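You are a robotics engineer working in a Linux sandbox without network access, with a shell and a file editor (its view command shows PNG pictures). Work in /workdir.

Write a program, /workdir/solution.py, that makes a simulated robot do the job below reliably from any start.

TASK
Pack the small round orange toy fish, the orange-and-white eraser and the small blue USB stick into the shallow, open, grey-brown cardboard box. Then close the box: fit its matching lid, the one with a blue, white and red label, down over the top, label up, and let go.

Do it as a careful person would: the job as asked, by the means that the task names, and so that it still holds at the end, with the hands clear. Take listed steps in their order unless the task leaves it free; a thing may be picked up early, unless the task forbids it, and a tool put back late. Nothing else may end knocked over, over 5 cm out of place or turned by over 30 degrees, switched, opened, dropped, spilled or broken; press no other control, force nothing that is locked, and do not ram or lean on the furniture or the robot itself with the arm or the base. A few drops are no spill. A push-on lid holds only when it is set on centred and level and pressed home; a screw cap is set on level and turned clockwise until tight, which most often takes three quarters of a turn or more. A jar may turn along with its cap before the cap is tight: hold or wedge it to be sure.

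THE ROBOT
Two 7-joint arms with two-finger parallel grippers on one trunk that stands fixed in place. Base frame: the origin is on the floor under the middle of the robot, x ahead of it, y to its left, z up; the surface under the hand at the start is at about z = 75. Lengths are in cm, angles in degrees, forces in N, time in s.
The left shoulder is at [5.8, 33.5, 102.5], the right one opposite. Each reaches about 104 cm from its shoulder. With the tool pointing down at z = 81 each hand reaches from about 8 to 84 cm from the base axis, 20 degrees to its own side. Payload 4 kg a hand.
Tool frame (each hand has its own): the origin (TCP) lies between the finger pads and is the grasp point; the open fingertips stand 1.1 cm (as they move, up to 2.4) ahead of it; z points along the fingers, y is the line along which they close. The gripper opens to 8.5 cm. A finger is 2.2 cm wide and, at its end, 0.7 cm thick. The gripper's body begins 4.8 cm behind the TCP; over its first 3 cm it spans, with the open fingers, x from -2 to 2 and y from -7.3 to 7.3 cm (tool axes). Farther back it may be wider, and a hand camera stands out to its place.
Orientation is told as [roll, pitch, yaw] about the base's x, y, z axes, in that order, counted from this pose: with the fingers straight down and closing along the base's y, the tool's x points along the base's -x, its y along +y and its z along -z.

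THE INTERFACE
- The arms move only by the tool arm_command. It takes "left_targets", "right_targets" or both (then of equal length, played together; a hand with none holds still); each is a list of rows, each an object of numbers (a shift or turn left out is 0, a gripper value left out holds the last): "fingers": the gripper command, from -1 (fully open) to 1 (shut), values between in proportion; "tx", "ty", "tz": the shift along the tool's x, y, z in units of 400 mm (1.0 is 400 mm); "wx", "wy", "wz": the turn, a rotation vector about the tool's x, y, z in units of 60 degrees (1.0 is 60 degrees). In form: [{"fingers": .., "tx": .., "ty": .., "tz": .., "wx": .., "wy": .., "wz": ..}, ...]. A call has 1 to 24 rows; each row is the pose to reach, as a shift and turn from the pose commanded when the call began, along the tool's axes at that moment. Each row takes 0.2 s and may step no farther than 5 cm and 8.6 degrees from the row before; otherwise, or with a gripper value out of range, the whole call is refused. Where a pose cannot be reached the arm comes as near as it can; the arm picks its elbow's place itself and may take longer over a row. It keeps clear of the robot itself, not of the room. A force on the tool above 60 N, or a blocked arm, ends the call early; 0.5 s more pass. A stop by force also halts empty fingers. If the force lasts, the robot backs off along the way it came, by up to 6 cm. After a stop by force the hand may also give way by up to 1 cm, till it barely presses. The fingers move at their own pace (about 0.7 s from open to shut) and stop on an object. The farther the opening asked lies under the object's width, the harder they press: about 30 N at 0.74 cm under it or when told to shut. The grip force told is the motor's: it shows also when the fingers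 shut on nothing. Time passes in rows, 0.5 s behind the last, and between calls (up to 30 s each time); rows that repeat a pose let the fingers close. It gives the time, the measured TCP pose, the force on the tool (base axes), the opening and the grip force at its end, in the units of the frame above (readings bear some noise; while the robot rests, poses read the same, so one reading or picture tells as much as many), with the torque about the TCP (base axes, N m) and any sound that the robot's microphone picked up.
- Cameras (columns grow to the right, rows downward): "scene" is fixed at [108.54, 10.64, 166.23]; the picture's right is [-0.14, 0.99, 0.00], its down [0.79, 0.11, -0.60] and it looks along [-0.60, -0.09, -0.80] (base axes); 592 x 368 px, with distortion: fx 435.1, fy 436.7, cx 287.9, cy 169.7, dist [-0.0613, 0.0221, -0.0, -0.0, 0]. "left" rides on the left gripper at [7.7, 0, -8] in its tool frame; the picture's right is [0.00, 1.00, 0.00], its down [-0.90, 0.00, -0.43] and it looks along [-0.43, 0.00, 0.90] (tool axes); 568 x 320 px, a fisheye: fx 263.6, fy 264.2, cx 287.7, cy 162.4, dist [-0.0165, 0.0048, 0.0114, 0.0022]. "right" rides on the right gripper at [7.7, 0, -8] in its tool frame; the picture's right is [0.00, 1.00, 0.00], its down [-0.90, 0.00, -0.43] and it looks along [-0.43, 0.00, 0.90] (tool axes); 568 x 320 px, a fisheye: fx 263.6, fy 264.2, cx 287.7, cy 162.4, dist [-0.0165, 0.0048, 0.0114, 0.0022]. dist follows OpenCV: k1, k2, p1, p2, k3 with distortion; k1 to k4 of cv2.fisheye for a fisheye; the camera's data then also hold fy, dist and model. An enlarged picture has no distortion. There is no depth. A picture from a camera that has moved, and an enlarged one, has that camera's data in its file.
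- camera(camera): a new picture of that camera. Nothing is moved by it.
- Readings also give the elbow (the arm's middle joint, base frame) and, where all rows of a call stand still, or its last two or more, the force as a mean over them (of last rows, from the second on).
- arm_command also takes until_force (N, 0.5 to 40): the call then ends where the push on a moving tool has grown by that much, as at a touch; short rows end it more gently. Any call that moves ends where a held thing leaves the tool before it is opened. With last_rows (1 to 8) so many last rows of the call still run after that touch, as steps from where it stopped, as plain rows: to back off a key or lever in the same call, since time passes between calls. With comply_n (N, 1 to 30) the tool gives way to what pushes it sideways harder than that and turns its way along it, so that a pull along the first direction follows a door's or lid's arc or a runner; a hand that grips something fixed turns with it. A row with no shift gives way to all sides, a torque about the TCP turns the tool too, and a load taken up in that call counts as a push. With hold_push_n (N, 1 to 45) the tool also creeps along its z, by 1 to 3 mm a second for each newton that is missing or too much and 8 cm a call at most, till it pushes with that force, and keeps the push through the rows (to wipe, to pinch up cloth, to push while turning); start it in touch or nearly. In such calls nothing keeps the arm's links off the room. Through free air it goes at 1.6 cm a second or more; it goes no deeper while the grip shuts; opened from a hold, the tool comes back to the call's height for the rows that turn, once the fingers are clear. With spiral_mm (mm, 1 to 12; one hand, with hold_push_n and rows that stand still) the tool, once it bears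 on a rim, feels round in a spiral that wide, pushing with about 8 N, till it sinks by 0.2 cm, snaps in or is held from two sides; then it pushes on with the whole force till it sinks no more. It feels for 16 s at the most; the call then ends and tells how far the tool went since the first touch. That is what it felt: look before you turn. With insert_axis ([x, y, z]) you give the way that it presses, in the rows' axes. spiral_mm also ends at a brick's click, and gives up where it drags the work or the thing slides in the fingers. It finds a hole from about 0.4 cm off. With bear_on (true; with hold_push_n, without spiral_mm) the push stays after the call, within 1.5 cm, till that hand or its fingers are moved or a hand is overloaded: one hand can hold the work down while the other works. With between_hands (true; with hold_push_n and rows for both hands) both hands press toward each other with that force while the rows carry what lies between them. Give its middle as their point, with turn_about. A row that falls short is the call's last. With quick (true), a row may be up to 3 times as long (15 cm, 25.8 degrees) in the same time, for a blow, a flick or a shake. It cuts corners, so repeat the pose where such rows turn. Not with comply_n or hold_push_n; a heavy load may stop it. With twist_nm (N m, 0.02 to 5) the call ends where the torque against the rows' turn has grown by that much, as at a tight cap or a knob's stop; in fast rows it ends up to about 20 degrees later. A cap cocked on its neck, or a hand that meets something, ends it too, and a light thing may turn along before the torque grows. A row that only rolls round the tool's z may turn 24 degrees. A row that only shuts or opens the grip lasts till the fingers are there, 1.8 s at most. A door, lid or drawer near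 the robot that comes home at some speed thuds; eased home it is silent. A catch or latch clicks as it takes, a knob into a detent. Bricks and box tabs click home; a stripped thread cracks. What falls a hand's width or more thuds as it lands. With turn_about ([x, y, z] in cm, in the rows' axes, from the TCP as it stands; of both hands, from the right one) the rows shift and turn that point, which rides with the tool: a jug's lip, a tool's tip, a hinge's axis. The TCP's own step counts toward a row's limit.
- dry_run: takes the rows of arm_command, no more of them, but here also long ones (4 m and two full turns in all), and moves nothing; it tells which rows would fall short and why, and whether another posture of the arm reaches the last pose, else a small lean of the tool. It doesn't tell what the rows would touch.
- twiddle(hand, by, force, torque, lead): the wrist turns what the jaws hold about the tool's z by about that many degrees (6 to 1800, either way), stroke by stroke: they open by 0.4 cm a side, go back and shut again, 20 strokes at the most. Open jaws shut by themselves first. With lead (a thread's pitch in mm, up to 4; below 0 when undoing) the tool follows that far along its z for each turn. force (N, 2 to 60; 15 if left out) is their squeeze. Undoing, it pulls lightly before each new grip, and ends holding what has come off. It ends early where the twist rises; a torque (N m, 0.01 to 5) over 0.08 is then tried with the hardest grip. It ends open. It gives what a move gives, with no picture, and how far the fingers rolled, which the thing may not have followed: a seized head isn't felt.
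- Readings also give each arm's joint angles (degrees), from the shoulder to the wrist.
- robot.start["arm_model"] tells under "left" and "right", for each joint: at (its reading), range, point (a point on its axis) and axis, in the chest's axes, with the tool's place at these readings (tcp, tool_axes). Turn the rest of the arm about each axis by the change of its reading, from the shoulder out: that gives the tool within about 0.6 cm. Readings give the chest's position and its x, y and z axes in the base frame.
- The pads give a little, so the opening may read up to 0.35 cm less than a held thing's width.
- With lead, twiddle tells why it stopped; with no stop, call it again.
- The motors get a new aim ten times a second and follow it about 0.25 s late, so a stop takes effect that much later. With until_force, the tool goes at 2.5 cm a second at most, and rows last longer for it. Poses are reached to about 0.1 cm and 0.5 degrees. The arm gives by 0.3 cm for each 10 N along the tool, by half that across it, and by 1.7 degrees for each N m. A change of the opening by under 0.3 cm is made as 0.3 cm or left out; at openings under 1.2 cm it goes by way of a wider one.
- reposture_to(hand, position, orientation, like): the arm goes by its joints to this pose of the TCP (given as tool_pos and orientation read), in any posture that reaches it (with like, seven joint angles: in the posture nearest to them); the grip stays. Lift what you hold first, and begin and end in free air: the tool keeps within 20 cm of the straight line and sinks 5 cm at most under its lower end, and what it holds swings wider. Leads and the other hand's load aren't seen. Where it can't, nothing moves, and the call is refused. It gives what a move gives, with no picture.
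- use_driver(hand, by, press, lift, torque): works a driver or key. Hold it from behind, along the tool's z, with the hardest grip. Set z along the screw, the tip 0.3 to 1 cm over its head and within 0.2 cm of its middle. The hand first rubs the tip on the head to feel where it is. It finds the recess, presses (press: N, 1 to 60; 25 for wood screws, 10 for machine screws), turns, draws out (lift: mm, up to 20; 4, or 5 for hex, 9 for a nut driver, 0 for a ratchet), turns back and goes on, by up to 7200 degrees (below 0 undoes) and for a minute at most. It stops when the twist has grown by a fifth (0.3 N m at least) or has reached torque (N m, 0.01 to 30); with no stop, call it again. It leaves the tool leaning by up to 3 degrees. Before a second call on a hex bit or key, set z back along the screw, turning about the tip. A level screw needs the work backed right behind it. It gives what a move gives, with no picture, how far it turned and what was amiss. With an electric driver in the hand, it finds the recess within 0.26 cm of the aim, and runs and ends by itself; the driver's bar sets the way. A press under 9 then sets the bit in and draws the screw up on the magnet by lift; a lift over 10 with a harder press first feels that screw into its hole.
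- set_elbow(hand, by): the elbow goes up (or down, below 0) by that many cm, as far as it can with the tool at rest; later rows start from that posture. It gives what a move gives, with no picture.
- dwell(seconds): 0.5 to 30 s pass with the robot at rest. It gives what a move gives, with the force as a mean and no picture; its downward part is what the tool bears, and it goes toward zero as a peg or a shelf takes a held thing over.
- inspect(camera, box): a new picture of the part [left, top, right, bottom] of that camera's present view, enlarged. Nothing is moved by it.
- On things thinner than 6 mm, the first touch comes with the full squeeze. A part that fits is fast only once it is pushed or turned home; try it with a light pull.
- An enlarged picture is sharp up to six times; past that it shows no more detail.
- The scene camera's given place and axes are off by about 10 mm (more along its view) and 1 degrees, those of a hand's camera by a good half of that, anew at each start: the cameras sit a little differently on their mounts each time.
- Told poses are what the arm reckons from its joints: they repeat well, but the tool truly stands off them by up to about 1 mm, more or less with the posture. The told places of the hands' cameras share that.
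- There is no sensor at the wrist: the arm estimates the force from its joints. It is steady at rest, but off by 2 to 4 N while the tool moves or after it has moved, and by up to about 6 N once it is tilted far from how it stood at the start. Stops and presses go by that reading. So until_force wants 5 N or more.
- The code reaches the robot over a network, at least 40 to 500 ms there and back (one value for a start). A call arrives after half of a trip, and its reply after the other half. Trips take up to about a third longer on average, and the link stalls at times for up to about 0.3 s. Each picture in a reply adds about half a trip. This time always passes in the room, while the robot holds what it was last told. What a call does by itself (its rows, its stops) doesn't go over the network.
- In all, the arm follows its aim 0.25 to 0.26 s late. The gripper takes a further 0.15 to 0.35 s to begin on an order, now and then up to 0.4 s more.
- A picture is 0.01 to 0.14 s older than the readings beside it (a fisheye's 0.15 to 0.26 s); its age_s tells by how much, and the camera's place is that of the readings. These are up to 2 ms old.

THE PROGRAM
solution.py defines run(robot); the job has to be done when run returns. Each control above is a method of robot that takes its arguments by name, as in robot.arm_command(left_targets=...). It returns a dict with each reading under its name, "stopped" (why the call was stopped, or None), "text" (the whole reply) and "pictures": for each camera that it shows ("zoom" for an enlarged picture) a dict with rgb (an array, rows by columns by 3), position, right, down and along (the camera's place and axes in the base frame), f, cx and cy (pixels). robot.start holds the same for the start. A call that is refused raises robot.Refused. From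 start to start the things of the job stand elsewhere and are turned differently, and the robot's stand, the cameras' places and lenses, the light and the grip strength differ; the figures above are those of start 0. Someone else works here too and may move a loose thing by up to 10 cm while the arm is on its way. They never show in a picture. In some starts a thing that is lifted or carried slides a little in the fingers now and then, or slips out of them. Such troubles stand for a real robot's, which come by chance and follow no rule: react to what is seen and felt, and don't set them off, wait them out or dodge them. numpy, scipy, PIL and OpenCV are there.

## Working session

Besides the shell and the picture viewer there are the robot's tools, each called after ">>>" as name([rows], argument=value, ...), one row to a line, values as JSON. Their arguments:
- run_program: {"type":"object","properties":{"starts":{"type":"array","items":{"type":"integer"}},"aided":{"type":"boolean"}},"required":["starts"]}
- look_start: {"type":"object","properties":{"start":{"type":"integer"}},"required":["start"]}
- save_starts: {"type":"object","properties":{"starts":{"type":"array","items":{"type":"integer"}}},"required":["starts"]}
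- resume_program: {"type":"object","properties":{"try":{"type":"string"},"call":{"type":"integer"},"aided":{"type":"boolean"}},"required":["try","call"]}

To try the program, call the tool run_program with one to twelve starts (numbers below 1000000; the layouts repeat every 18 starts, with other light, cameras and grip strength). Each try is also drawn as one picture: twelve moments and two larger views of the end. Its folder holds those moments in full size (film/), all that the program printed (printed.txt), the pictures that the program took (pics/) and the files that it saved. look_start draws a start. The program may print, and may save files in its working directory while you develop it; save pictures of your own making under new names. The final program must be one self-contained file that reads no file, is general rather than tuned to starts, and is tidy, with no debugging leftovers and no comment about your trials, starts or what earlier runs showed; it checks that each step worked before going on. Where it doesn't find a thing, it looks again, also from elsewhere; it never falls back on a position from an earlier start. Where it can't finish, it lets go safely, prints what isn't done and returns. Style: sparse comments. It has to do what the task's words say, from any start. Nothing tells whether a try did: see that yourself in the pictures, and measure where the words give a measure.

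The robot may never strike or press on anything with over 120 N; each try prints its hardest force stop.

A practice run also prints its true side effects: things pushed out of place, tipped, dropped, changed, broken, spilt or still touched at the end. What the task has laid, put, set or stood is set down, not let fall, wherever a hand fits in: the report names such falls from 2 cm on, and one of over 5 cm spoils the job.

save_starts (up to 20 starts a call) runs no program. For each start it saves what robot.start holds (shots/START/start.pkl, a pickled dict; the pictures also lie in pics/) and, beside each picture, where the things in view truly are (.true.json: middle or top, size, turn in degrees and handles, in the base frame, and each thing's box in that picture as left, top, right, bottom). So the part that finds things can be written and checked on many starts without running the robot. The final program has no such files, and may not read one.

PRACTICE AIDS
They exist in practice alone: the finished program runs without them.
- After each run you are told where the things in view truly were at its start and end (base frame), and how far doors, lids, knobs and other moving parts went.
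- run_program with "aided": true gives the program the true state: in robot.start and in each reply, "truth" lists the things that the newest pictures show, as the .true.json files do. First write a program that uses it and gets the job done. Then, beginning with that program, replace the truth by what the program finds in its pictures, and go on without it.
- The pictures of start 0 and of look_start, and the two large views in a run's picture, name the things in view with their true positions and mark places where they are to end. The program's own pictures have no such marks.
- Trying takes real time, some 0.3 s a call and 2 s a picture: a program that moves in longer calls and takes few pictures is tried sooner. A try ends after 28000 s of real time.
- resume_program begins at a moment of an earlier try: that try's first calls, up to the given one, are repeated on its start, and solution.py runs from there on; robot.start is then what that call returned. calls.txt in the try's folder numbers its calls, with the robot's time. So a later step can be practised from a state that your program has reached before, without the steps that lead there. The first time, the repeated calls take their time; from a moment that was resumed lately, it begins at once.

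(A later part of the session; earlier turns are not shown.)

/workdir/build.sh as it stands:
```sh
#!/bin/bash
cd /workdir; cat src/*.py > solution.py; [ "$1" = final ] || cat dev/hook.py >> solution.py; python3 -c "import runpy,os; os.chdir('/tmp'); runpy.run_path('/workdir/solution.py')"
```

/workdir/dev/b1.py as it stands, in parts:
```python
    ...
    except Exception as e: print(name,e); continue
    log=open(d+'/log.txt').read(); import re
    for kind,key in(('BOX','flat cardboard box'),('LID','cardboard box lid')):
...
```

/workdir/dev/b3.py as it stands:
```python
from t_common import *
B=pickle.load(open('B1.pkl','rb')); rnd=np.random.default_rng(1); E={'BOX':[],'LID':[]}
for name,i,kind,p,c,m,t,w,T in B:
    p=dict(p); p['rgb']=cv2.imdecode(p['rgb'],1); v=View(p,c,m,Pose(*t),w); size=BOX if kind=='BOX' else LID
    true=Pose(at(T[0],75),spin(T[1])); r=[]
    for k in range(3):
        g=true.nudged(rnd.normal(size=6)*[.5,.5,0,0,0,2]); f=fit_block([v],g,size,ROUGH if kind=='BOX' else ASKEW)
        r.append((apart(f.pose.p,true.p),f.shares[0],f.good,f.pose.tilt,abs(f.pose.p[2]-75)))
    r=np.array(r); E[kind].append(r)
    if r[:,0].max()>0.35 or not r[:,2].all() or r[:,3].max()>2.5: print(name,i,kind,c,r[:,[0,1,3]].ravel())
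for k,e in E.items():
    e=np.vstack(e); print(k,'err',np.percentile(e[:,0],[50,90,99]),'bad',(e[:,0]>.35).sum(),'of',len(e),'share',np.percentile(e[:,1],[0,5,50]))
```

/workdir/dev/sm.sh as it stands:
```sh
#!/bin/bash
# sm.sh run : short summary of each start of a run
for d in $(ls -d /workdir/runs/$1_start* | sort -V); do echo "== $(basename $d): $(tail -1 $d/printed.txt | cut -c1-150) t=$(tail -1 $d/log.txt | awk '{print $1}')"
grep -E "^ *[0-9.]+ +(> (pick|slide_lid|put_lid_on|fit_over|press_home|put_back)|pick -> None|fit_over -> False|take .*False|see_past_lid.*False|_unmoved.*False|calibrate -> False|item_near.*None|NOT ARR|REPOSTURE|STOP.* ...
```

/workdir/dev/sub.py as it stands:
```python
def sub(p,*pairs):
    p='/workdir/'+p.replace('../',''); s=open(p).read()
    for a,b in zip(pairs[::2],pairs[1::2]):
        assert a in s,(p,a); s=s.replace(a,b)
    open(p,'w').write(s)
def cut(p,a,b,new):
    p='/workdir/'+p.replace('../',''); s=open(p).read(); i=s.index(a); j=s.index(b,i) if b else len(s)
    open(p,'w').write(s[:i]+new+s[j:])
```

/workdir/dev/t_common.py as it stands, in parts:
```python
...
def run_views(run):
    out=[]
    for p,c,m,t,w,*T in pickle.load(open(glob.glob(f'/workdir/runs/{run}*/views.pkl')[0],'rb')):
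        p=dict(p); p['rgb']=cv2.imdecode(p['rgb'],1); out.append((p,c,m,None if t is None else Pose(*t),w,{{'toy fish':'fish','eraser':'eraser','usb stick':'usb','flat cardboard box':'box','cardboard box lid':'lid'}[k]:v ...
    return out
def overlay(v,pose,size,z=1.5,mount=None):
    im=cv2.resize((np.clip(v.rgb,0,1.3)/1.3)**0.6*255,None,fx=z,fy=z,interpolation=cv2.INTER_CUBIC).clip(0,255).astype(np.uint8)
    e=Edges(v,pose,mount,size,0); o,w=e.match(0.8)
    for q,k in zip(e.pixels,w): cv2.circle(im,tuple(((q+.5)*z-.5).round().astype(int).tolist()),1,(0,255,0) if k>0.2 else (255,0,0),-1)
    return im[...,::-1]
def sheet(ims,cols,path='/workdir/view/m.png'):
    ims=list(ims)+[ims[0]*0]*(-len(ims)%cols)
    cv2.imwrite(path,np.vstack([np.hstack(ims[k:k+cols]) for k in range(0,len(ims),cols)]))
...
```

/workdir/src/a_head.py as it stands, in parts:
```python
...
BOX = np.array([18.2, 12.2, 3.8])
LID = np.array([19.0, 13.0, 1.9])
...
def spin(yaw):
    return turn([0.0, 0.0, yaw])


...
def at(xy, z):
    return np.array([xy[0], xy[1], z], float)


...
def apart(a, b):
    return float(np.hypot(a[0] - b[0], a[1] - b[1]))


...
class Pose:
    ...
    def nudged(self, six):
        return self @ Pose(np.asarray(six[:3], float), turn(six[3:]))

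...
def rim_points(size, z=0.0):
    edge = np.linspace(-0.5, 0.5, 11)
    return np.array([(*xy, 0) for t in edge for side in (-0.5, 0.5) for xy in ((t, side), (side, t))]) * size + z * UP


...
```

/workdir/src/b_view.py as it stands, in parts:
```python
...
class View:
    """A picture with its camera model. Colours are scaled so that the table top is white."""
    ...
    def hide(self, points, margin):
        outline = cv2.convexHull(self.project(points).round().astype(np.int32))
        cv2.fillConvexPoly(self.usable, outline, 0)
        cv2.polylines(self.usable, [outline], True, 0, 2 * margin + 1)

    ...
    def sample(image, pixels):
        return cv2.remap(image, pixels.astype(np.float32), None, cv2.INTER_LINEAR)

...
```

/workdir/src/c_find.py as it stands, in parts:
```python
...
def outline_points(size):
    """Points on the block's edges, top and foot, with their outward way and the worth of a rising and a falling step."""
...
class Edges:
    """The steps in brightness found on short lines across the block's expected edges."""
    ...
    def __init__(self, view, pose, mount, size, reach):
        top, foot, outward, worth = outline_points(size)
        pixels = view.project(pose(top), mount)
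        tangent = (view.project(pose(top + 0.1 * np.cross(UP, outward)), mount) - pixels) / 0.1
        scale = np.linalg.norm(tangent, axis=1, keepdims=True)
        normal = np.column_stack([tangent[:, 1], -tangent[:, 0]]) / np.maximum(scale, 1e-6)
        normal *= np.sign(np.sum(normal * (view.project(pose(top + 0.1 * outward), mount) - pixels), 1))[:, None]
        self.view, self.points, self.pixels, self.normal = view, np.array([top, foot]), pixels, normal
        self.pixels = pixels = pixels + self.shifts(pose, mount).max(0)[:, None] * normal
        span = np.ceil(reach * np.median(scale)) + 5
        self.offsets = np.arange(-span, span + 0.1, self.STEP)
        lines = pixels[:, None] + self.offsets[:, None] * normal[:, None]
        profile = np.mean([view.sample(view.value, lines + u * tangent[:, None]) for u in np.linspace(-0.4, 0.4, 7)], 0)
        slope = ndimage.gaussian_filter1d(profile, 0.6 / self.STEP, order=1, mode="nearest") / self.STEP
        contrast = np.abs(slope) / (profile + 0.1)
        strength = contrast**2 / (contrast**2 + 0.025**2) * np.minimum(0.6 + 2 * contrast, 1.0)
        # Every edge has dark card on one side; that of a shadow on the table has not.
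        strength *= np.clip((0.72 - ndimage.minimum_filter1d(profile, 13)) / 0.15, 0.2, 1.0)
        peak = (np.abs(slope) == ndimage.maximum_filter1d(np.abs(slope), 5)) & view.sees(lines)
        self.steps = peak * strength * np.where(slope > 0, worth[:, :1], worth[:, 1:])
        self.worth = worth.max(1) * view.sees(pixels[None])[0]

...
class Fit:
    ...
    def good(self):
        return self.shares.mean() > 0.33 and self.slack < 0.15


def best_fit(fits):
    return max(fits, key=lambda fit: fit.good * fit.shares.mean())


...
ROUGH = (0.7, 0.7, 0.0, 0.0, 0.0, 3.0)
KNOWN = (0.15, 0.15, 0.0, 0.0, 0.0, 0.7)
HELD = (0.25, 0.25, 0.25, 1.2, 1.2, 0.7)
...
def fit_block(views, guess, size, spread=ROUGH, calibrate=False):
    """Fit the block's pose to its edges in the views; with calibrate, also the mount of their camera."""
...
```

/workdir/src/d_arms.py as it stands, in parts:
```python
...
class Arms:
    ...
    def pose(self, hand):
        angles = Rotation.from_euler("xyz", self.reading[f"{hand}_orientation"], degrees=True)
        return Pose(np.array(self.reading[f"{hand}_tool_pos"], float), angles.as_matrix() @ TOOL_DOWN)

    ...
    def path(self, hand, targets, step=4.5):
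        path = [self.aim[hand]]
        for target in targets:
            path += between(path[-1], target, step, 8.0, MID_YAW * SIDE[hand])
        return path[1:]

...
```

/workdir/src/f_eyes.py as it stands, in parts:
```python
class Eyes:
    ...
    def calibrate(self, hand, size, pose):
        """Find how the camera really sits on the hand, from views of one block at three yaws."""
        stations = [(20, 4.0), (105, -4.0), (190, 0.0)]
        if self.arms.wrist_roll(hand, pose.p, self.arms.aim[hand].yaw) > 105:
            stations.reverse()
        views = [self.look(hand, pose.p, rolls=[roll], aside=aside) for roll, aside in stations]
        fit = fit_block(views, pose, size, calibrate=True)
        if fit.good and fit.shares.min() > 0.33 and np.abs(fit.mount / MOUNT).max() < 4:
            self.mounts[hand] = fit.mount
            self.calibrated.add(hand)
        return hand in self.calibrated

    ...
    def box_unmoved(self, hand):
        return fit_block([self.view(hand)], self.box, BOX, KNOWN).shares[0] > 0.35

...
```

```bash
cd /workdir/dev; cat > t13.py <<'E'
from t_common import *
for run,i,true in(('019_start17',44,Pose(np.array([54.1,-18.5,75]),spin(93))),('019_start13',16,Pose(np.array([41.3,-6.3,75]),spin(-74)))):
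    p,c,m,t,w,T=run_views(run)[i]; v=View(p,c,m,t,w)
    e=Edges(v,true,None,BOX,0); top,foot,out,worth=outline_points(BOX)
    for o in ([1,0,0],[-1,0,0],[0,1,0],[0,-1,0]):
        n=(worth[:,0]==1)&(out==o).all(1)&(e.worth>0)
        print(run,o,np.array([np.median(v.sample(v.value,(e.pixels+k*e.normal)[None])[0][n]) for k in range(-10,12)]))
E
python3 t13.py
```

```text
019_start17 [1, 0, 0] [0.18 0.19 0.21 0.23 0.24 0.25 0.29 0.36 0.5  0.71 0.84 0.88 0.88 0.87 0.86 0.87 0.87 0.86 0.87 0.88 0.88 0.89]
019_start17 [-1, 0, 0] [0.14 0.15 0.16 0.17 0.19 0.21 0.22 0.24 0.28 0.37 0.53 0.74 0.87 0.89 0.88 0.88 0.88 0.88 0.88 0.89 0.9  0.9 ]
019_start17 [0, 1, 0] [0.05 0.05 0.06 0.09 0.11 0.13 0.15 0.18 0.24 0.36 0.52 0.72 0.86 0.9  0.91 0.92 0.93 0.95 0.96 0.96 0.97 0.98]
019_start17 [0, -1, 0] [0.36 0.37 0.38 0.4  0.41 0.42 0.43 0.41 0.38 0.36 0.37 0.39 0.4  0.41 0.43 0.48 0.57 0.66 0.71 0.75 0.76 0.77]
019_start13 [1, 0, 0] [0.2  0.21 0.22 0.23 0.25 0.26 0.27 0.29 0.33 0.4  0.54 0.73 0.83 0.85 0.85 0.86 0.87 0.9  0.92 0.93 0.94 0.95]
019_start13 [-1, 0, 0] [0.17 0.18 0.19 0.2  0.21 0.21 0.22 0.25 0.3  0.39 0.55 0.7  0.77 0.79 0.79 0.79 0.79 0.8  0.81 0.84 0.86 0.89]
019_start13 [0, 1, 0] [0.32 0.32 0.34 0.36 0.38 0.4  0.4  0.41 0.43 0.41 0.36 0.37 0.4  0.43 0.44 0.45 0.48 0.53 0.6  0.66 0.7  0.72]
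019_start13 [0, -1, 0] [0.04 0.07 0.1  0.11 0.13 0.14 0.18 0.27 0.4  0.44 0.34 0.33 0.25 0.25 0.23 0.21 0.21 0.21 0.2  0.17 0.17 0.16]
```

```bash
cd /workdir/dev; cat > b4.py <<'E'
from t_common import *
import re
if not os.path.exists('B2.pkl'):
    out=[]
    for d in sorted(glob.glob('/workdir/runs/01[1-9]_start*')):
        if not os.path.exists(d+'/views.pkl'): continue
        R=pickle.load(open(d+'/views.pkl','rb')); log=open(d+'/log.txt').read()
        for a,b,x,y,z,yaw in re.findall(r'fit_block \[\[vleft(\d+) vright(\d+)\] <\[ *([-\d.]+) +([-\d.]+) +(80\.\d+) *\] y([-\d.]+)[^>]*> LID HELD',log):
            T=R[int(b)][5]
            if 'cardboard box lid' in T: out.append((os.path.basename(d),R[int(a)],R[int(b)],[float(x),float(y),float(z),float(yaw)]))
    pickle.dump(out,open('B2.pkl','wb'))
B=pickle.load(open('B2.pkl','rb')); rnd=np.random.default_rng(1); E=[]
for name,A,Bb,g in B:
    V=[]
    for p,c,m,t,w,T in(A,Bb):
        p=dict(p); p['rgb']=cv2.imdecode(p['rgb'],1); V.append(View(p,c,m,Pose(*t),w))
    tl,tb=T['cardboard box lid'],T['flat cardboard box']
    lid=fit_block(V,Pose(np.array(g[:3]),spin(g[3])),LID,HELD)
    for v in V: v.hide(lid.pose(rim_points(LID,LID[2])),6)
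    true=Pose(at(tb[0],75),spin(tb[1])); gb=true.nudged(rnd.normal(size=6)*[.25,.25,0,0,0,.7])
    box=best_fit(fit_block(V,gb,BOX,s) for s in(KNOWN,ROUGH))
    lc=lid.pose([0,0,.95]); rel=apart(box.pose.p-lc,np.subtract(tb[0],tl[0]))
    E.append((rel,lid.shares.mean(),box.shares.mean(),box.slack,abs(lc[2]-tl[0][2]),abs(lid.pose.tilt-tl[2])))
    if rel>0.28 or not(lid.good and box.good): print(name,np.array(E[-1]),apart(box.pose.p,true.p))
print(len(E)); print(np.percentile(E,[0,10,50,90,100],0))
E
python3 b4.py > /tmp/b4_old.txt; cat /tmp/b4_old.txt; cat > p.py <<'E'
from sub import *
sub('src/c_find.py','np.minimum(0.6 + 2 * contrast, 1.0)','np.minimum(0.45 + 4 * np.abs(slope), 1.0)')
E
python3 p.py; python3 b4.py > /tmp/b4_new.txt & python3 b3.py > /tmp/b3_new.txt; wait; cat /tmp/b4_new.txt /tmp/b3_new.txt
```

```text
017_start10 [  5.69   0.08   0.   100.     0.87   5.59] 0.12109867791025514
017_start10 [  0.03   0.51   0.01 100.     0.08   0.39] 0.05128465300214097
50
[[  0.01   0.08   0.     0.04   0.     0.03]
 [  0.07   0.48   0.49   0.04   0.01   0.12]
 [  0.13   0.59   0.58   0.05   0.07   0.32]
 [  0.21   0.69   0.62   0.1    0.17   0.67]
 [  5.69   0.77   0.64 100.     0.87   5.59]]
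017_start10 [0.34 0.48 0.55 0.09 0.04 1.14] 0.2431138527805668
017_start10 [  5.74   0.08   0.   100.     0.96   5.65] 0.12109867791025514
017_start10 [  0.03   0.48   0.01 100.     0.08   0.38] 0.054103730245554156
019_start14 [0.13 0.32 0.45 0.11 0.17 1.61] 0.1894918543612703
50
[[  0.02   0.08   0.     0.04   0.     0.03]
 [  0.08   0.44   0.47   0.04   0.01   0.12]
 [  0.13   0.55   0.54   0.05   0.07   0.33]
 [  0.22   0.66   0.6    0.1    0.17   0.87]
 [  5.74   0.74   0.63 100.     0.96   5.65]]
017_start11 25 LID right [0.07 0.76 2.69 0.06 0.77 2.69 0.12 0.77 0.76]
BOX err [0.07 0.16 0.21] bad 0 of 372 share [0.4  0.49 0.55]
LID err [0.08 0.14 0.19] bad 0 of 180 share [0.62 0.67 0.81]
```

```bash
cd /workdir/dev; cat > t13.py <<'E'
from t_common import *
B=pickle.load(open('B2.pkl','rb')); ims=[]
for name,A,Bb,g in B:
    if name!='019_start14': continue
    V=[]
    for p,c,m,t,w,T in(A,Bb):
        p=dict(p); p['rgb']=cv2.imdecode(p['rgb'],1); V.append(View(p,c,m,Pose(*t),w))
    lid=fit_block(V,Pose(np.array(g[:3]),spin(g[3])),LID,HELD); print(lid,T)
    ims+=[overlay(v,lid.pose,LID,1.3) for v in V]
sheet(ims,2)
E
python3 t13.py; grep -A3 "deliver \[" ../runs/019_start14/log.txt | tail -1; grep "vright4" ../runs/019_start14/log.txt | cut -c1-200
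```

```text
Fit(pose=Pose(p=array([ 52.11, -23.12,  80.32]), R=array([[-0.61,  0.79,  0.  ],
       [-0.79, -0.61, -0.01],
       [-0.  , -0.  ,  1.  ]])), mount=None, shares=array([0.24, 0.4 ]), slack=np.float64(0.019194470547170734)) {'toy fish': ([54.7, -22.2, 76.9], -26.0, 0), 'flat cardboard box': ([56.4, -17.7, 76.9], 52.0, 0), 'eraser': ([60.7, -15.0, 76.0], 7.0, 0), 'usb stick': ([52.7, -18.4, 75.8], -105.0, 90), 'cardboard box lid': ([52.1, -23.3, 81.1], -128.0, 2)}
 235.5    TRUTH lid ([52.1, -23.3, 81.1], -128.0, 2)
  25.3   fit_block [[vright4 vright5 vright6] <[ 48.5 -49.5  75. ] y-90.0 t0.0> LID]calibrate=True -> Fit(<[ 47.59 -50.12  75.  ] y-84.8 t0.0> sh[0.78 0.82 0.74] sl0.016 [ 0.34  0.33 -0.1   0.01  0.29
 272.2   fit_block [[vright40] <[ 58.02 -17.52  77.23] y-128.5 t0.5> LID ASKEW] -> Fit(<[ 58.05 -17.46  77.21] y-128.4 t0.3> sh[0.86] sl0.022  good)
 272.2   fit_block [[vright40] <[ 57.5 -18.5  75. ] y-130.0 t0.0> LID ASKEW] -> Fit(<[ 58.05 -17.46  77.21] y-128.4 t0.3> sh[0.86] sl0.022  good)
 272.2   fit_block [[vright40] <[ 58.5  -17.    78.15] y-130.0 t0.0> LID ASKEW] -> Fit(<[ 58.05 -17.46  77.21] y-128.4 t0.3> sh[0.86] sl0.022  good)
```

View /workdir/view/m.png

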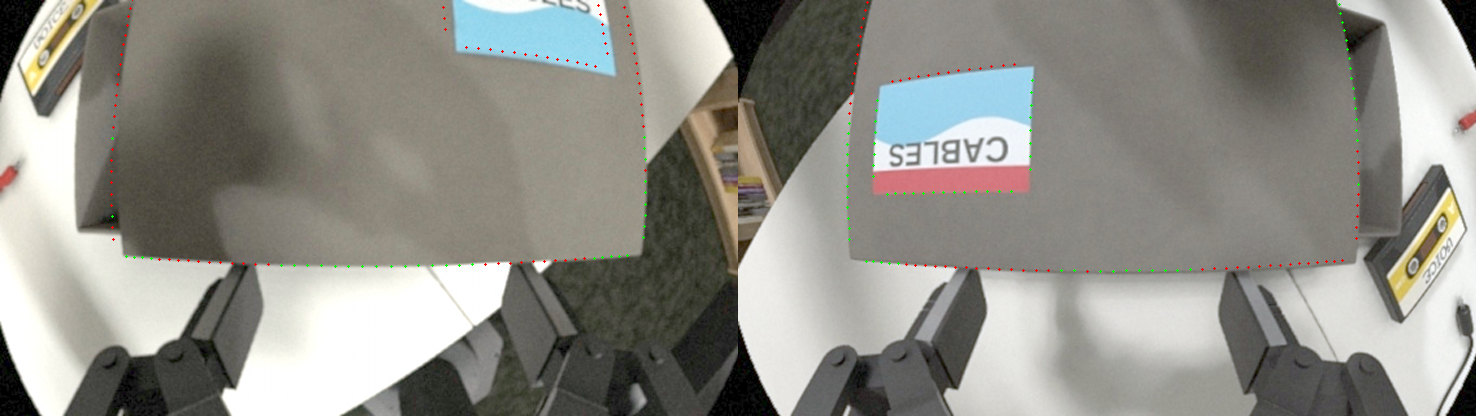

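```bash
cd /workdir/dev; cat > t13.py <<'E'
from t_common import *
import time
B=pickle.load(open('B2.pkl','rb')); rnd=np.random.default_rng(0)
for name,A,Bb,g in B:
    V=[]
    for p,c,m,t,w,T in(A,Bb):
        p=dict(p); p['rgb']=cv2.imdecode(p['rgb'],1); V.append(View(p,c,m,Pose(*t),w))
    G=Pose(np.array(g[:3]),spin(g[3])); t0=time.time()
    a=fit_block(V,G,LID,HELD); dt=time.time()-t0; b=fit_block(V,a.pose,LID,HELD); c=fit_block(V,G,LID,2*np.array(HELD))
    if max(b.shares.mean(),c.shares.mean())>a.shares.mean()+0.03 or a.shares.mean()<0.45: print(name,T['cardboard box lid'],[(f.shares,round(f.pose.tilt,1)) for f in(a,b,c)],round(dt,2))
E
python3 t13.py
```

```text
011_start0 ([46.1, 10.6, 81.2], 108.0, 3) [(array([0.09, 0.62]), 1.9), (array([0.09, 0.62]), 1.9), (array([0.09, 0.62]), 1.9)] 0.33
011_start1 ([46.2, -12.0, 81.1], -175.0, 1) [(array([0.33, 0.52]), 0.9), (array([0.33, 0.52]), 0.9), (array([0.32, 0.52]), 0.9)] 0.24
014_start0 ([45.7, -2.0, 81.0], 110.0, 1) [(array([0.6, 0.3]), 1.5), (array([0.6, 0.3]), 1.5), (array([0.6, 0.3]), 1.5)] 0.35
017_start10 ([38.3, -6.7, 80.3], 129.0, 6) [(array([0.11, 0.06]), 0.4), (array([0.12, 0.05]), 0.7), (array([0.03, 0.15]), 2.8)] 0.28
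019_start10 ([40.2, -21.2, 81.1], 129.0, 1) [(array([0.54, 0.34]), 1.5), (array([0.54, 0.34]), 1.5), (array([0.54, 0.35]), 1.5)] 0.37
019_start14 ([52.1, -23.3, 81.1], -128.0, 2) [(array([0.24, 0.4 ]), 0.4), (array([0.25, 0.39]), 0.4), (array([0.25, 0.38]), 0.4)] 0.37
019_start16 ([48.6, 5.9, 81.2], -5.0, 1) [(array([0.32, 0.51]), 0.6), (array([0.36, 0.47]), 0.8), (array([0.37, 0.47]), 0.9)] 0.28
```

```bash
cd /workdir/dev; cat > p.py <<'E'
from sub import *
sub('src/c_find.py','self.shares.mean() > 0.33 and','self.shares.mean() > 0.29 and')
sub('src/f_eyes.py','fit.shares.min() > 0.33','fit.shares.min() > 0.3','.shares[0] > 0.35','.shares[0] > 0.32')
E
python3 p.py; cd ..; ./build.sh
```

```text
(no output)
```

>>> run_program(starts=[17,40,101,102,103,104,105,106], aided=true)

```text
start 17: the program ran to its end; ended at 220 s after 112 calls; force stops 0; side effects: none; picture: runs/020_start17/film.png
truly, at the start (base frame, cm): toy fish middle [43.8, 9.3, 76.5], turned -25.0 degrees; flat cardboard box middle [54.1, -18.5, 76.9], turned 93.0 degrees; eraser middle [57.5, -3.0, 75.6], turned 88.0 degrees; usb stick middle [72.1, 33.3, 75.4], turned -70.0 degrees; cardboard box lid middle [45.9, -43.7, 75.9], turned -92.0 degrees; spare power adapter middle [57.0, 23.0, 77.6], turned -90.0 degrees; recorder rewind key middle [75.5, 8.0, 80.6], slid to -0.0 (shut 0.0, open 0.3); recorder play key middle [75.5, 10.7, 80.6], slid to -0.0 (shut 0.0, open 0.3); recorder forward key middle [75.5, 5.3, 80.6], slid to -0.0 (shut 0.0, open 0.3); recorder record key middle [75.5, 13.4, 80.6], slid to -0.0 (shut 0.0, open 0.3); patch lead plug middle [68.1, 0.7, 75.5], turned -11.0 degrees; recorder stop key middle [75.5, 2.6, 80.6], slid to -0.0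 (shut 0.0, open 0.3); patch lead middle [69.3, 12.9, 75.3]; patch lead plug middle [69.7, 24.8, 75.5], turned -171.0 degrees; recorder lid middle [82.7, 8.0, 80.8], turned to -0.0 degrees (shut 0.0, open 95.0); cassette middle [71.5, -10.0, 75.6], turned -87.0 degrees
truly, at the end (base frame, cm): toy fish middle [56.8, -24.7, 76.9], turned -22.0 degrees; flat cardboard box middle [55.0, -19.4, 76.9], turned 92.0 degrees; eraser middle [56.7, -14.2, 76.0], turned 37.0 degrees; cardboard box lid middle [54.9, -19.3, 78.1], turned -88.0 degrees; studio headphones middle [48.2, 69.5, 79.2], turned -66.0 degrees; pencil middle [69.0, -70.0, 75.4], turned -87.0 degrees
truly, parts that move: recorder rewind key slides from 0 (shut) to 3 (open) mm: -0 at the start, -0 to -0 on the way, -0 at the end; recorder play key slides from 0 (shut) to 3 (open) mm: -0 at the start, -0 to -0 on the way, -0 at the end; recorder forward key slides from 0 (shut) to 3 (open) mm: -0 at the start, -0 to -0 on the way, -0 at the end; recorder record key slides from 0 (shut) to 3 (open) mm: -0 at the start, -0 to -0 on the way, -0 at the end; recorder stop key slides from 0 (shut) to 3 (open) mm: -0 at the start, -0 to -0 on the way, -0 at the end; recorder lid turns from 0 (shut) to 95 (open) degrees: -0 at the start, -0 to -0 on the way, -0 at the end; tape head slides from 0 (shut) to 3 (open) mm: -0 at the start, -0 to -0 on the way, -0 at the end; notebook cover turns from 0 (shut) to 178 (open) degrees: -0 at the start, -0 to -0 on the way, -0 at the end
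Done.

start 40: the program ran to its end; ended at 264 s after 126 calls; force stops 0; side effects: none; picture: runs/020_start40/film.png
truly, at the start (base frame, cm): toy fish middle [47.6, -3.1, 76.5], turned 120.0 degrees; flat cardboard box middle [57.6, -28.4, 76.9], turned 126.0 degrees; eraser middle [63.4, -10.0, 75.6], turned -13.0 degrees; usb stick middle [77.1, 28.3, 75.4], turned -70.0 degrees; cardboard box lid middle [63.7, -57.1, 75.9], turned 87.0 degrees; sponge middle [79.0, -55.0, 76.6]; rechargeable battery middle [83.0, -42.1, 76.1], turned -90.0 degrees; rechargeable battery middle [83.0, -39.5, 76.1], turned -90.0 degrees; rechargeable battery middle [83.0, -36.9, 76.1], turned -90.0 degrees; wooden tray middle [83.0, -38.0, 75.6], turned -90.0 degrees; spare power adapter middle [62.0, 18.0, 77.6], turned -90.0 degrees; rechargeable battery middle [83.0, -34.3, 76.1], turned -90.0 degrees; pencil middle [74.0, -75.0, 75.4], turned -87.0 degrees; cassette middle [76.5, -15.0, 75.6], turned -87.0 degrees; patch lead plug middle [73.1, -4.3, 75.5], turned -11.0 degrees
truly, at the end (base frame, cm): toy fish middle [63.8, -32.7, 76.9], turned 36.0 degrees; flat cardboard box middle [58.9, -28.8, 76.9], turned 126.0 degrees; eraser middle [58.4, -25.3, 76.0], turned -14.0 degrees; cardboard box lid middle [59.0, -28.8, 78.1], turned 126.0 degrees; studio headphones middle [53.2, 64.5, 79.2], turned -66.0 degrees; headphone cable middle [44.3, 85.0, 65.5]
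truly, parts that move: notebook cover turns from 0 (shut) to 178 (open) degrees: -0 at the start, -0 to -0 on the way, -0 at the end; recorder stop key slides from 0 (shut) to 3 (open) mm: -0 at the start, -0 to -0 on the way, -0 at the end; recorder forward key slides from 0 (shut) to 3 (open) mm: -0 at the start, -0 to -0 on the way, -0 at the end; recorder rewind key slides from 0 (shut) to 3 (open) mm: -0 at the start, -0 to -0 on the way, -0 at the end; recorder play key slides from 0 (shut) to 3 (open) mm: -0 at the start, -0 to -0 on the way, -0 at the end; recorder record key slides from 0 (shut) to 3 (open) mm: -0 at the start, -0 to -0 on the way, -0 at the end; recorder lid turns from 0 (shut) to 95 (open) degrees: -0 at the start, -0 to -0 on the way, -0 at the end; left spring contact slides from 0 (shut) to 3 (open) mm: -0 at the start, -0 to -0 on the way, -0 at the end
Done.

start 101: the program ran to its end; ended at 260 s after 144 calls; force stops 0; side effects: none; picture: runs/020_start101/film.png
truly, at the start (base frame, cm): toy fish middle [54.2, 13.9, 76.5], turned -32.0 degrees; flat cardboard box middle [50.6, -5.6, 76.9], turned -81.0 degrees; eraser middle [47.3, 28.9, 75.6], turned 29.0 degrees; usb stick middle [72.1, 38.3, 75.4], turned -70.0 degrees; cardboard box lid middle [49.8, -28.6, 75.9], turned -171.0 degrees; spare power adapter middle [57.0, 28.0, 77.6], turned -90.0 degrees; patch lead plug middle [69.7, 29.8, 75.5], turned -171.0 degrees; patch lead middle [69.3, 17.9, 75.3]; recorder record key middle [75.5, 18.4, 80.6], slid to -0.0 (shut 0.0, open 0.3); recorder play key middle [75.5, 15.7, 80.6], slid to -0.0 (shut 0.0, open 0.3); recorder rewind key middle [75.5, 13.0, 80.6], slid to -0.0 (shut 0.0,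 open 0.3); recorder forward key middle [75.5, 10.3, 80.6], slid to -0.0 (shut 0.0, open 0.3); patch lead plug middle [68.1, 5.7, 75.5], turned -11.0 degrees; recorder stop key middle [75.5, 7.6, 80.6], slid to -0.0 (shut 0.0, open 0.3); cassette middle [71.5, -5.0, 75.6], turned -87.0 degrees; recorder lid middle [82.7, 13.0, 80.8], turned to -0.0 degrees (shut 0.0, open 95.0)
truly, at the end (base frame, cm): toy fish middle [54.4, -12.4, 76.9], turned 10.0 degrees; flat cardboard box middle [51.8, -6.5, 76.9], turned -81.0 degrees; eraser middle [52.8, -1.8, 76.0], turned 50.0 degrees; cardboard box lid middle [51.9, -6.4, 78.1], turned 99.0 degrees; studio headphones middle [48.2, 74.5, 79.2], turned -66.0 degrees; pencil middle [69.0, -65.0, 75.4], turned -87.0 degrees; wireless headset middle [70.7, 80.4, 79.0], turned -66.0 degrees; spare power adapter middle [57.0, 28.0, 77.6], turned -90.0 degrees
truly, parts that move: recorder record key slides from 0 (shut) to 3 (open) mm: -0 at the start, -0 to -0 on the way, -0 at the end; recorder play key slides from 0 (shut) to 3 (open) mm: -0 at the start, -0 to -0 on the way, -0 at the end; recorder rewind key slides from 0 (shut) to 3 (open) mm: -0 at the start, -0 to -0 on the way, -0 at the end; recorder forward key slides from 0 (shut) to 3 (open) mm: -0 at the start, -0 to -0 on the way, -0 at the end; recorder stop key slides from 0 (shut) to 3 (open) mm: -0 at the start, -0 to -0 on the way, -0 at the end; recorder lid turns from 0 (shut) to 95 (open) degrees: -0 at the start, -0 to -0 on the way, -0 at the end; right spring contact slides from 0 (shut) to 3 (open) mm: -0 at the start, -0 to -0 on the way, -0 at the end; notebook cover turns from 0 (shut) to 178 (open) degrees: -0 at the start, -0 to -0 on the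 way, -0 at the end
Done.

start 102: the program ran to its end; ended at 231 s after 128 calls; force stops 0; side effects: none; picture: runs/020_start102/film.png
truly, at the start (base frame, cm): toy fish middle [46.0, 20.3, 76.5], turned 127.0 degrees; flat cardboard box middle [49.2, -8.1, 76.9], turned -25.0 degrees; eraser middle [43.8, 10.9, 75.6], turned 165.0 degrees; usb stick middle [67.1, 38.3, 75.4], turned -70.0 degrees; cardboard box lid middle [49.5, -35.7, 75.9], turned -111.0 degrees; spare power adapter middle [52.0, 28.0, 77.6], turned -90.0 degrees; recorder record key middle [70.5, 18.4, 80.6], slid to -0.0 (shut 0.0, open 0.3); recorder play key middle [70.5, 15.7, 80.6], slid to -0.0 (shut 0.0, open 0.3); recorder rewind key middle [70.5, 13.0, 80.6], slid to -0.0 (shut 0.0, open 0.3); recorder forward key middle [70.5, 10.3, 80.6], slid to -0.0 (shut 0.0, open 0.3); patch lead middle [64.3, 17.9, 75.3]; recorder stop key middle [70.5, 7.6, 80.6], slid to -0.0 (shut 0.0, open 0.3); patch lead plug middle [64.7, 29.8, 75.5], turned -171.0 degrees; patch lead plug middle [63.1, 5.7, 75.5], turned -11.0 degrees; recorder lid middle [77.7, 13.0, 80.8], turned to -0.0 degrees (shut 0.0, open 95.0); cassette middle [66.5, -5.0, 75.6], turned -87.0 degrees
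truly, at the end (base frame, cm): flat cardboard box middle [50.7, -7.7, 76.9], turned -25.0 degrees; cardboard box lid middle [50.7, -7.8, 78.1], turned 155.0 degrees; studio headphones middle [43.2, 74.5, 79.2], turned -66.0 degrees; pencil middle [64.0, -65.0, 75.4], turned -87.0 degrees; wireless headset middle [65.7, 80.4, 79.0], turned -66.0 degrees; vape pen middle [40.9, 93.2, 75.6], turned 68.0 degrees; spare power adapter middle [52.0, 28.0, 77.6], turned -90.0 degrees; sponge middle [69.0, -45.0, 76.6]
truly, parts that move: recorder record key slides from 0 (shut) to 3 (open) mm: -0 at the start, -0 to -0 on the way, -0 at the end; recorder play key slides from 0 (shut) to 3 (open) mm: -0 at the start, -0 to -0 on the way, -0 at the end; recorder rewind key slides from 0 (shut) to 3 (open) mm: -0 at the start, -0 to -0 on the way, -0 at the end; recorder forward key slides from 0 (shut) to 3 (open) mm: -0 at the start, -0 to -0 on the way, -0 at the end; recorder stop key slides from 0 (shut) to 3 (open) mm: -0 at the start, -0 to -0 on the way, -0 at the end; recorder lid turns from 0 (shut) to 95 (open) degrees: -0 at the start, -0 to -0 on the way, -0 at the end; right spring contact slides from 0 (shut) to 3 (open) mm: -0 at the start, -0 to -0 on the way, -0 at the end; tape head slides from 0 (shut) to 3 (open) mm: -0 at the start, -0 to -0 on the way, -0 at the end
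Done.

start 103: the program ran to its end; ended at 201 s after 108 calls; force stops 0; side effects: none; picture: runs/020_start103/film.png
truly, at the start (base frame, cm): toy fish middle [48.5, 8.8, 76.5], turned -81.0 degrees; flat cardboard box middle [41.3, -6.3, 76.9], turned -74.0 degrees; eraser middle [58.7, -4.7, 75.6], turned 92.0 degrees; usb stick middle [67.1, 33.3, 75.4], turned -70.0 degrees; cardboard box lid middle [52.3, -40.9, 75.9], turned -80.0 degrees; spare power adapter middle [52.0, 23.0, 77.6], turned -90.0 degrees; recorder record key middle [70.5, 13.4, 80.6], slid to -0.0 (shut 0.0, open 0.3); recorder play key middle [70.5, 10.7, 80.6], slid to -0.0 (shut 0.0, open 0.3); patch lead plug middle [64.7, 24.8, 75.5], turned -171.0 degrees; patch lead middle [64.3, 12.9, 75.3]; recorder rewind key middle [70.5, 8.0, 80.6], slid to -0.0 (shut 0.0, open 0.3); recorder forward key middle [70.5, 5.3, 80.6], slid to -0.0 (shut 0.0, open 0.3); recorder stop key middle [70.5, 2.6, 80.6], slid to -0.0 (shut 0.0, open 0.3); cassette middle [66.5, -10.0, 75.6], turned -87.0 degrees; patch lead plug middle [63.1, 0.7, 75.5], turned -11.0 degrees; recorder lid middle [77.7, 8.0, 80.8], turned to -0.0 degrees (shut 0.0, open 95.0)
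truly, at the end (base frame, cm): flat cardboard box middle [42.3, -7.2, 76.9], turned -74.0 degrees; cardboard box lid middle [42.3, -7.2, 78.1], turned -74.0 degrees; studio headphones middle [43.2, 69.5, 79.2], turned -66.0 degrees; pencil middle [64.0, -70.0, 75.4], turned -87.0 degrees; sponge middle [69.0, -50.0, 76.6]
truly, parts that move: recorder record key slides from 0 (shut) to 3 (open) mm: -0 at the start, -0 to -0 on the way, -0 at the end; recorder play key slides from 0 (shut) to 3 (open) mm: -0 at the start, -0 to -0 on the way, -0 at the end; recorder rewind key slides from 0 (shut) to 3 (open) mm: -0 at the start, -0 to -0 on the way, -0 at the end; recorder forward key slides from 0 (shut) to 3 (open) mm: -0 at the start, -0 to -0 on the way, -0 at the end; recorder stop key slides from 0 (shut) to 3 (open) mm: -0 at the start, -0 to -0 on the way, -0 at the end; recorder lid turns from 0 (shut) to 95 (open) degrees: -0 at the start, -0 to -0 on the way, -0 at the end; C6 piano key turns from 0 (shut) to 3 (open) degrees: -0 at the start, -0 to -0 on the way, -0 at the end; B5 piano key turns from 0 (shut) to 3 (open) degrees: -0 at the start, -0 to -0 on the way, -0 at the end
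Done.

start 104: the program ran to its end; ended at 261 s after 138 calls; force stops 0; side effects: none; picture: runs/020_start104/film.png
truly, at the start (base frame, cm): toy fish middle [52.5, 12.7, 76.5], turned -23.0 degrees; flat cardboard box middle [56.4, -17.7, 76.9], turned 52.0 degrees; eraser middle [42.9, 5.7, 75.6], turned -10.0 degrees; usb stick middle [72.1, 33.3, 75.4], turned -70.0 degrees; cardboard box lid middle [47.5, -50.2, 75.9], turned -85.0 degrees; spare power adapter middle [57.0, 23.0, 77.6], turned -90.0 degrees; rechargeable battery middle [78.0, -31.9, 76.1], turned -90.0 degrees; rechargeable battery middle [78.0, -29.3, 76.1], turned -90.0 degrees; rechargeable battery middle [78.0, -34.5, 76.1], turned -90.0 degrees; rechargeable battery middle [78.0, -37.1, 76.1], turned -90.0 degrees; wooden tray middle [78.0, -33.0, 75.6], turned -90.0 degrees; sponge middle [74.0, -50.0, 76.6]; patch lead plug middle [68.1, 0.7, 75.5], turned -11.0 degrees; cassette middle [71.5, -10.0, 75.6], turned -87.0 degrees; recorder rewind key middle [75.5, 8.0, 80.6], slid to -0.0 (shut 0.0, open 0.3); patch lead middle [69.3, 12.9, 75.3]
truly, at the end (base frame, cm): flat cardboard box middle [58.0, -17.6, 76.9], turned 52.0 degrees; cardboard box lid middle [58.0, -17.6, 78.1], turned -128.0 degrees; studio headphones middle [48.2, 69.5, 79.2], turned -66.0 degrees; pencil middle [69.0, -70.0, 75.4], turned -87.0 degrees
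truly, parts that move: recorder rewind key slides from 0 (shut) to 3 (open) mm: -0 at the start, -0 to -0 on the way, -0 at the end; notebook cover turns from 0 (shut) to 178 (open) degrees: -0 at the start, -0 to -0 on the way, -0 at the end; recorder stop key slides from 0 (shut) to 3 (open) mm: -0 at the start, -0 to -0 on the way, -0 at the end; recorder forward key slides from 0 (shut) to 3 (open) mm: -0 at the start, -0 to -0 on the way, -0 at the end; recorder play key slides from 0 (shut) to 3 (open) mm: -0 at the start, -0 to -0 on the way, -0 at the end; recorder record key slides from 0 (shut) to 3 (open) mm: -0 at the start, -0 to -0 on the way, -0 at the end; tape head slides from 0 (shut) to 3 (open) mm: -0 at the start, -0 to -0 on the way, -0 at the end; recorder lid turns from 0 (shut) to 95 (open) degrees: -0 at the start, -0 to -0 on the way, -0 at the end
Done.

start 105: the program ran to its end; ended at 217 s after 110 calls; force stops 0; side effects: none; picture: runs/020_start105/film.png
truly, at the start (base frame, cm): toy fish middle [50.4, 15.9, 76.5], turned -103.0 degrees; flat cardboard box middle [48.1, -8.7, 76.9], turned 59.0 degrees; eraser middle [43.2, 23.6, 75.6], turned 90.0 degrees; usb stick middle [72.1, 28.3, 75.4], turned -70.0 degrees; cardboard box lid middle [54.2, -45.6, 75.9], turned 123.0 degrees; spare power adapter middle [57.0, 18.0, 77.6], turned -90.0 degrees; patch lead plug middle [69.7, 19.8, 75.5], turned -171.0 degrees; cassette middle [71.5, -15.0, 75.6], turned -87.0 degrees; recorder record key middle [75.5, 8.4, 80.6], slid to -0.0 (shut 0.0, open 0.3); patch lead middle [69.3, 7.9, 75.3]; recorder play key middle [75.5, 5.7, 80.6], slid to -0.0 (shut 0.0, open 0.3); patch lead plug middle [68.1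, -4.3, 75.5], turned -11.0 degrees; recorder rewind key middle [75.5, 3.0, 80.6], slid to -0.0 (shut 0.0, open 0.3); recorder stop key middle [75.5, -2.4, 80.6], slid to -0.0 (shut 0.0, open 0.3); rechargeable battery middle [78.0, -34.3, 76.1], turned -90.0 degrees; recorder forward key middle [75.5, 0.3, 80.6], slid to -0.0 (shut 0.0, open 0.3)
truly, at the end (base frame, cm): flat cardboard box middle [49.5, -8.0, 76.9], turned 59.0 degrees; cardboard box lid middle [49.5, -8.0, 78.1], turned 59.0 degrees; studio headphones middle [48.2, 64.5, 79.2], turned -66.0 degrees; pencil middle [69.0, -75.0, 75.4], turned -87.0 degrees; sponge middle [74.0, -55.0, 76.6]
truly, parts that move: recorder record key slides from 0 (shut) to 3 (open) mm: -0 at the start, -0 to -0 on the way, -0 at the end; recorder play key slides from 0 (shut) to 3 (open) mm: -0 at the start, -0 to -0 on the way, -0 at the end; recorder rewind key slides from 0 (shut) to 3 (open) mm: -0 at the start, -0 to -0 on the way, -0 at the end; recorder stop key slides from 0 (shut) to 3 (open) mm: -0 at the start, -0 to -0 on the way, -0 at the end; recorder forward key slides from 0 (shut) to 3 (open) mm: -0 at the start, -0 to -0 on the way, -0 at the end; C6 piano key turns from 0 (shut) to 3 (open) degrees: -0 at the start, -0 to -0 on the way, -0 at the end; B5 piano key turns from 0 (shut) to 3 (open) degrees: -0 at the start, -0 to -0 on the way, -0 at the end; A5 piano key turns from 0 (shut) to 3 (open) degrees: -0 at the start, -0 to -0 on the way, -0 at the end
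Done.

start 106: the program ran to its end; ended at 443 s after 221 calls; force stops 0; side effects: none; picture: runs/020_start106/film.png
truly, at the start (base frame, cm): toy fish middle [62.7, -8.3, 76.5], turned 83.0 degrees; flat cardboard box middle [55.4, 5.5, 76.9], turned 176.0 degrees; eraser middle [55.4, 33.9, 75.6], turned 57.0 degrees; usb stick middle [72.1, 33.3, 75.4], turned -70.0 degrees; cardboard box lid middle [57.5, -45.6, 75.9], turned 3.0 degrees; spare power adapter middle [57.0, 23.0, 77.6], turned -90.0 degrees; patch lead plug middle [69.7, 24.8, 75.5], turned -171.0 degrees; cassette middle [71.5, -10.0, 75.6], turned -87.0 degrees; patch lead middle [69.3, 12.9, 75.3]; recorder record key middle [75.5, 13.4, 80.6], slid to -0.0 (shut 0.0, open 0.3); recorder play key middle [75.5, 10.7, 80.6], slid to -0.0 (shut 0.0, open 0.3); patch lead plug middle [68.1, 0.7, 75.5], turned -11.0 degrees; recorder rewind key middle [75.5, 8.0, 80.6], slid to -0.0 (shut 0.0, open 0.3); rechargeable battery middle [78.0, -29.3, 76.1], turned -90.0 degrees; recorder stop key middle [75.5, 2.6, 80.6], slid to -0.0 (shut 0.0, open 0.3); recorder forward key middle [75.5, 5.3, 80.6], slid to -0.0 (shut 0.0, open 0.3)
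truly, at the end (base frame, cm): flat cardboard box middle [56.4, 6.4, 76.9], turned 176.0 degrees; cardboard box lid middle [56.3, 6.4, 78.1], turned -4.0 degrees; studio headphones middle [48.2, 69.5, 79.2], turned -66.0 degrees; pencil middle [69.0, -70.0, 75.4], turned -87.0 degrees; wireless headset middle [70.7, 75.4, 79.0], turned -66.0 degrees
truly, parts that move: recorder record key slides from 0 (shut) to 3 (open) mm: -0 at the start, -0 to -0 on the way, -0 at the end; recorder play key slides from 0 (shut) to 3 (open) mm: -0 at the start, -0 to -0 on the way, -0 at the end; recorder rewind key slides from 0 (shut) to 3 (open) mm: -0 at the start, -0 to -0 on the way, -0 at the end; recorder stop key slides from 0 (shut) to 3 (open) mm: -0 at the start, -0 to -0 on the way, -0 at the end; recorder forward key slides from 0 (shut) to 3 (open) mm: -0 at the start, -0 to -0 on the way, -0 at the end; notebook cover turns from 0 (shut) to 178 (open) degrees: -0 at the start, -0 to -0 on the way, -0 at the end; right spring contact slides from 0 (shut) to 3 (open) mm: -0 at the start, -0 to -0 on the way, -0 at the end; left spring contact slides from 0 (shut) to 3 (open) mm: -0 at the start, -0 to -0 on the way, -0 at the end
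Done.
```

```bash
cd /workdir; dev/sm.sh 020; grep -hE "SHORT|TWISTED|NOT ARR" runs/020_*/log.txt | cut -c1-200 | head -20
```

```text
== 020_start17: Done. t=215.8
9:REPOST; 69:pick right toy fish ; 92:pick right eraser ; 121:pick left USB stick ; 163:put_lid_on 0]; 182:fit_over ; 203:press_home []; 
== 020_start40: Done. t=260.3
9:REPOST; 72:pick right toy fish ; 100:pick right eraser ; 130:pick left USB stick ; 177:slide_lid [; 206:put_lid_on 0]; 225:fit_over ; 247:press_home []; 
== 020_start101: Done. t=255.1
5:REPOST; 53:pick left toy fish ; 80:pick left eraser ; 105:pick left USB stick ; 146:slide_lid [; 172:put_lid_on 0]; 184: take [] -> False; 202:put_lid_on 0]; 211: NOT ARRIVED left ; 222:fit_over ; 242:press_home []; 
== 020_start102: Done. t=226.0
48:pick left toy fish ; 73:pick left eraser ; 100:pick left USB stick ; 141:put_lid_on 1]; 155: take [] -> False; 173:put_lid_on 1]; 194:fit_over ; 213:press_home []; 
== 020_start103: Done. t=195.8
45:pick left toy fish ; 71:pick left eraser ; 97:pick left USB stick ; 141:put_lid_on 0]; 162:fit_over ; 183:press_home []; 
== 020_start104: Done. t=256.1
56:pick right toy fish ; 81:pick right eraser ; 96:pick right eraser ; 125:pick left USB stick ; 170:slide_lid [; 201:put_lid_on 1]; 211: NOT ARRIVED left ; 222:fit_over ; 243:press_home []; 
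== 020_start105: Done. t=211.9
47:pick left toy fish ; 74:pick left eraser ; 103:pick left USB stick ; 150:put_lid_on 0]; 173:fit_over ; 194: NOT ARRIVED left ; 198:press_home []; 
== 020_start106: Done. t=437.4
58:pick right toy fish ; 91:pick left eraser ; 119:pick left USB stick ; 166:slide_lid [; 196:slide_lid [; 224:slide_lid [; 248:slide_lid [; 272:slide_lid [; 296:slide_lid [; 320:slide_lid [; 344:slide_lid [; 368:put_lid_on 1]; 390:fit_over ; 411:press_home []; 436: NOT ARRIVED right ; 
 211.5  NOT ARRIVED left <[ 38.64 -21.64  85.81] y143.7 t22.0> <[ 38.53 -21.74  86.19] y143.6 t22.3> q[76.0, 42.6, 20.4, 86.1, -7.2, 33.1, -21.4]
 211.7  NOT ARRIVED left <[ 42.51 -36.78  85.81] y123.3 t22.0> <[ 42.48 -36.81  86.24] y123.2 t22.2> q[71.7, 61.9, 26.3, 44.6, -25.4, 55.2, 4.5]
 194.4  NOT ARRIVED left <[ 37.  61. 100.] y90.0 t0.0> <[ 37.64  61.48 100.04] y89.5 t0.2> q[-63.9, 21.2, -30.5, 92.2, 11.4, 69.5, 121.6]
 436.0   NOT ARRIVED right <[56.44  2.64 95.12] y-86.5 t10.0> <[56.07  2.81 95.29] y-86.0 t10.2> q[20.3, 44.8, -23.3, 61.0, 7.9, 71.3, 55.3]
```

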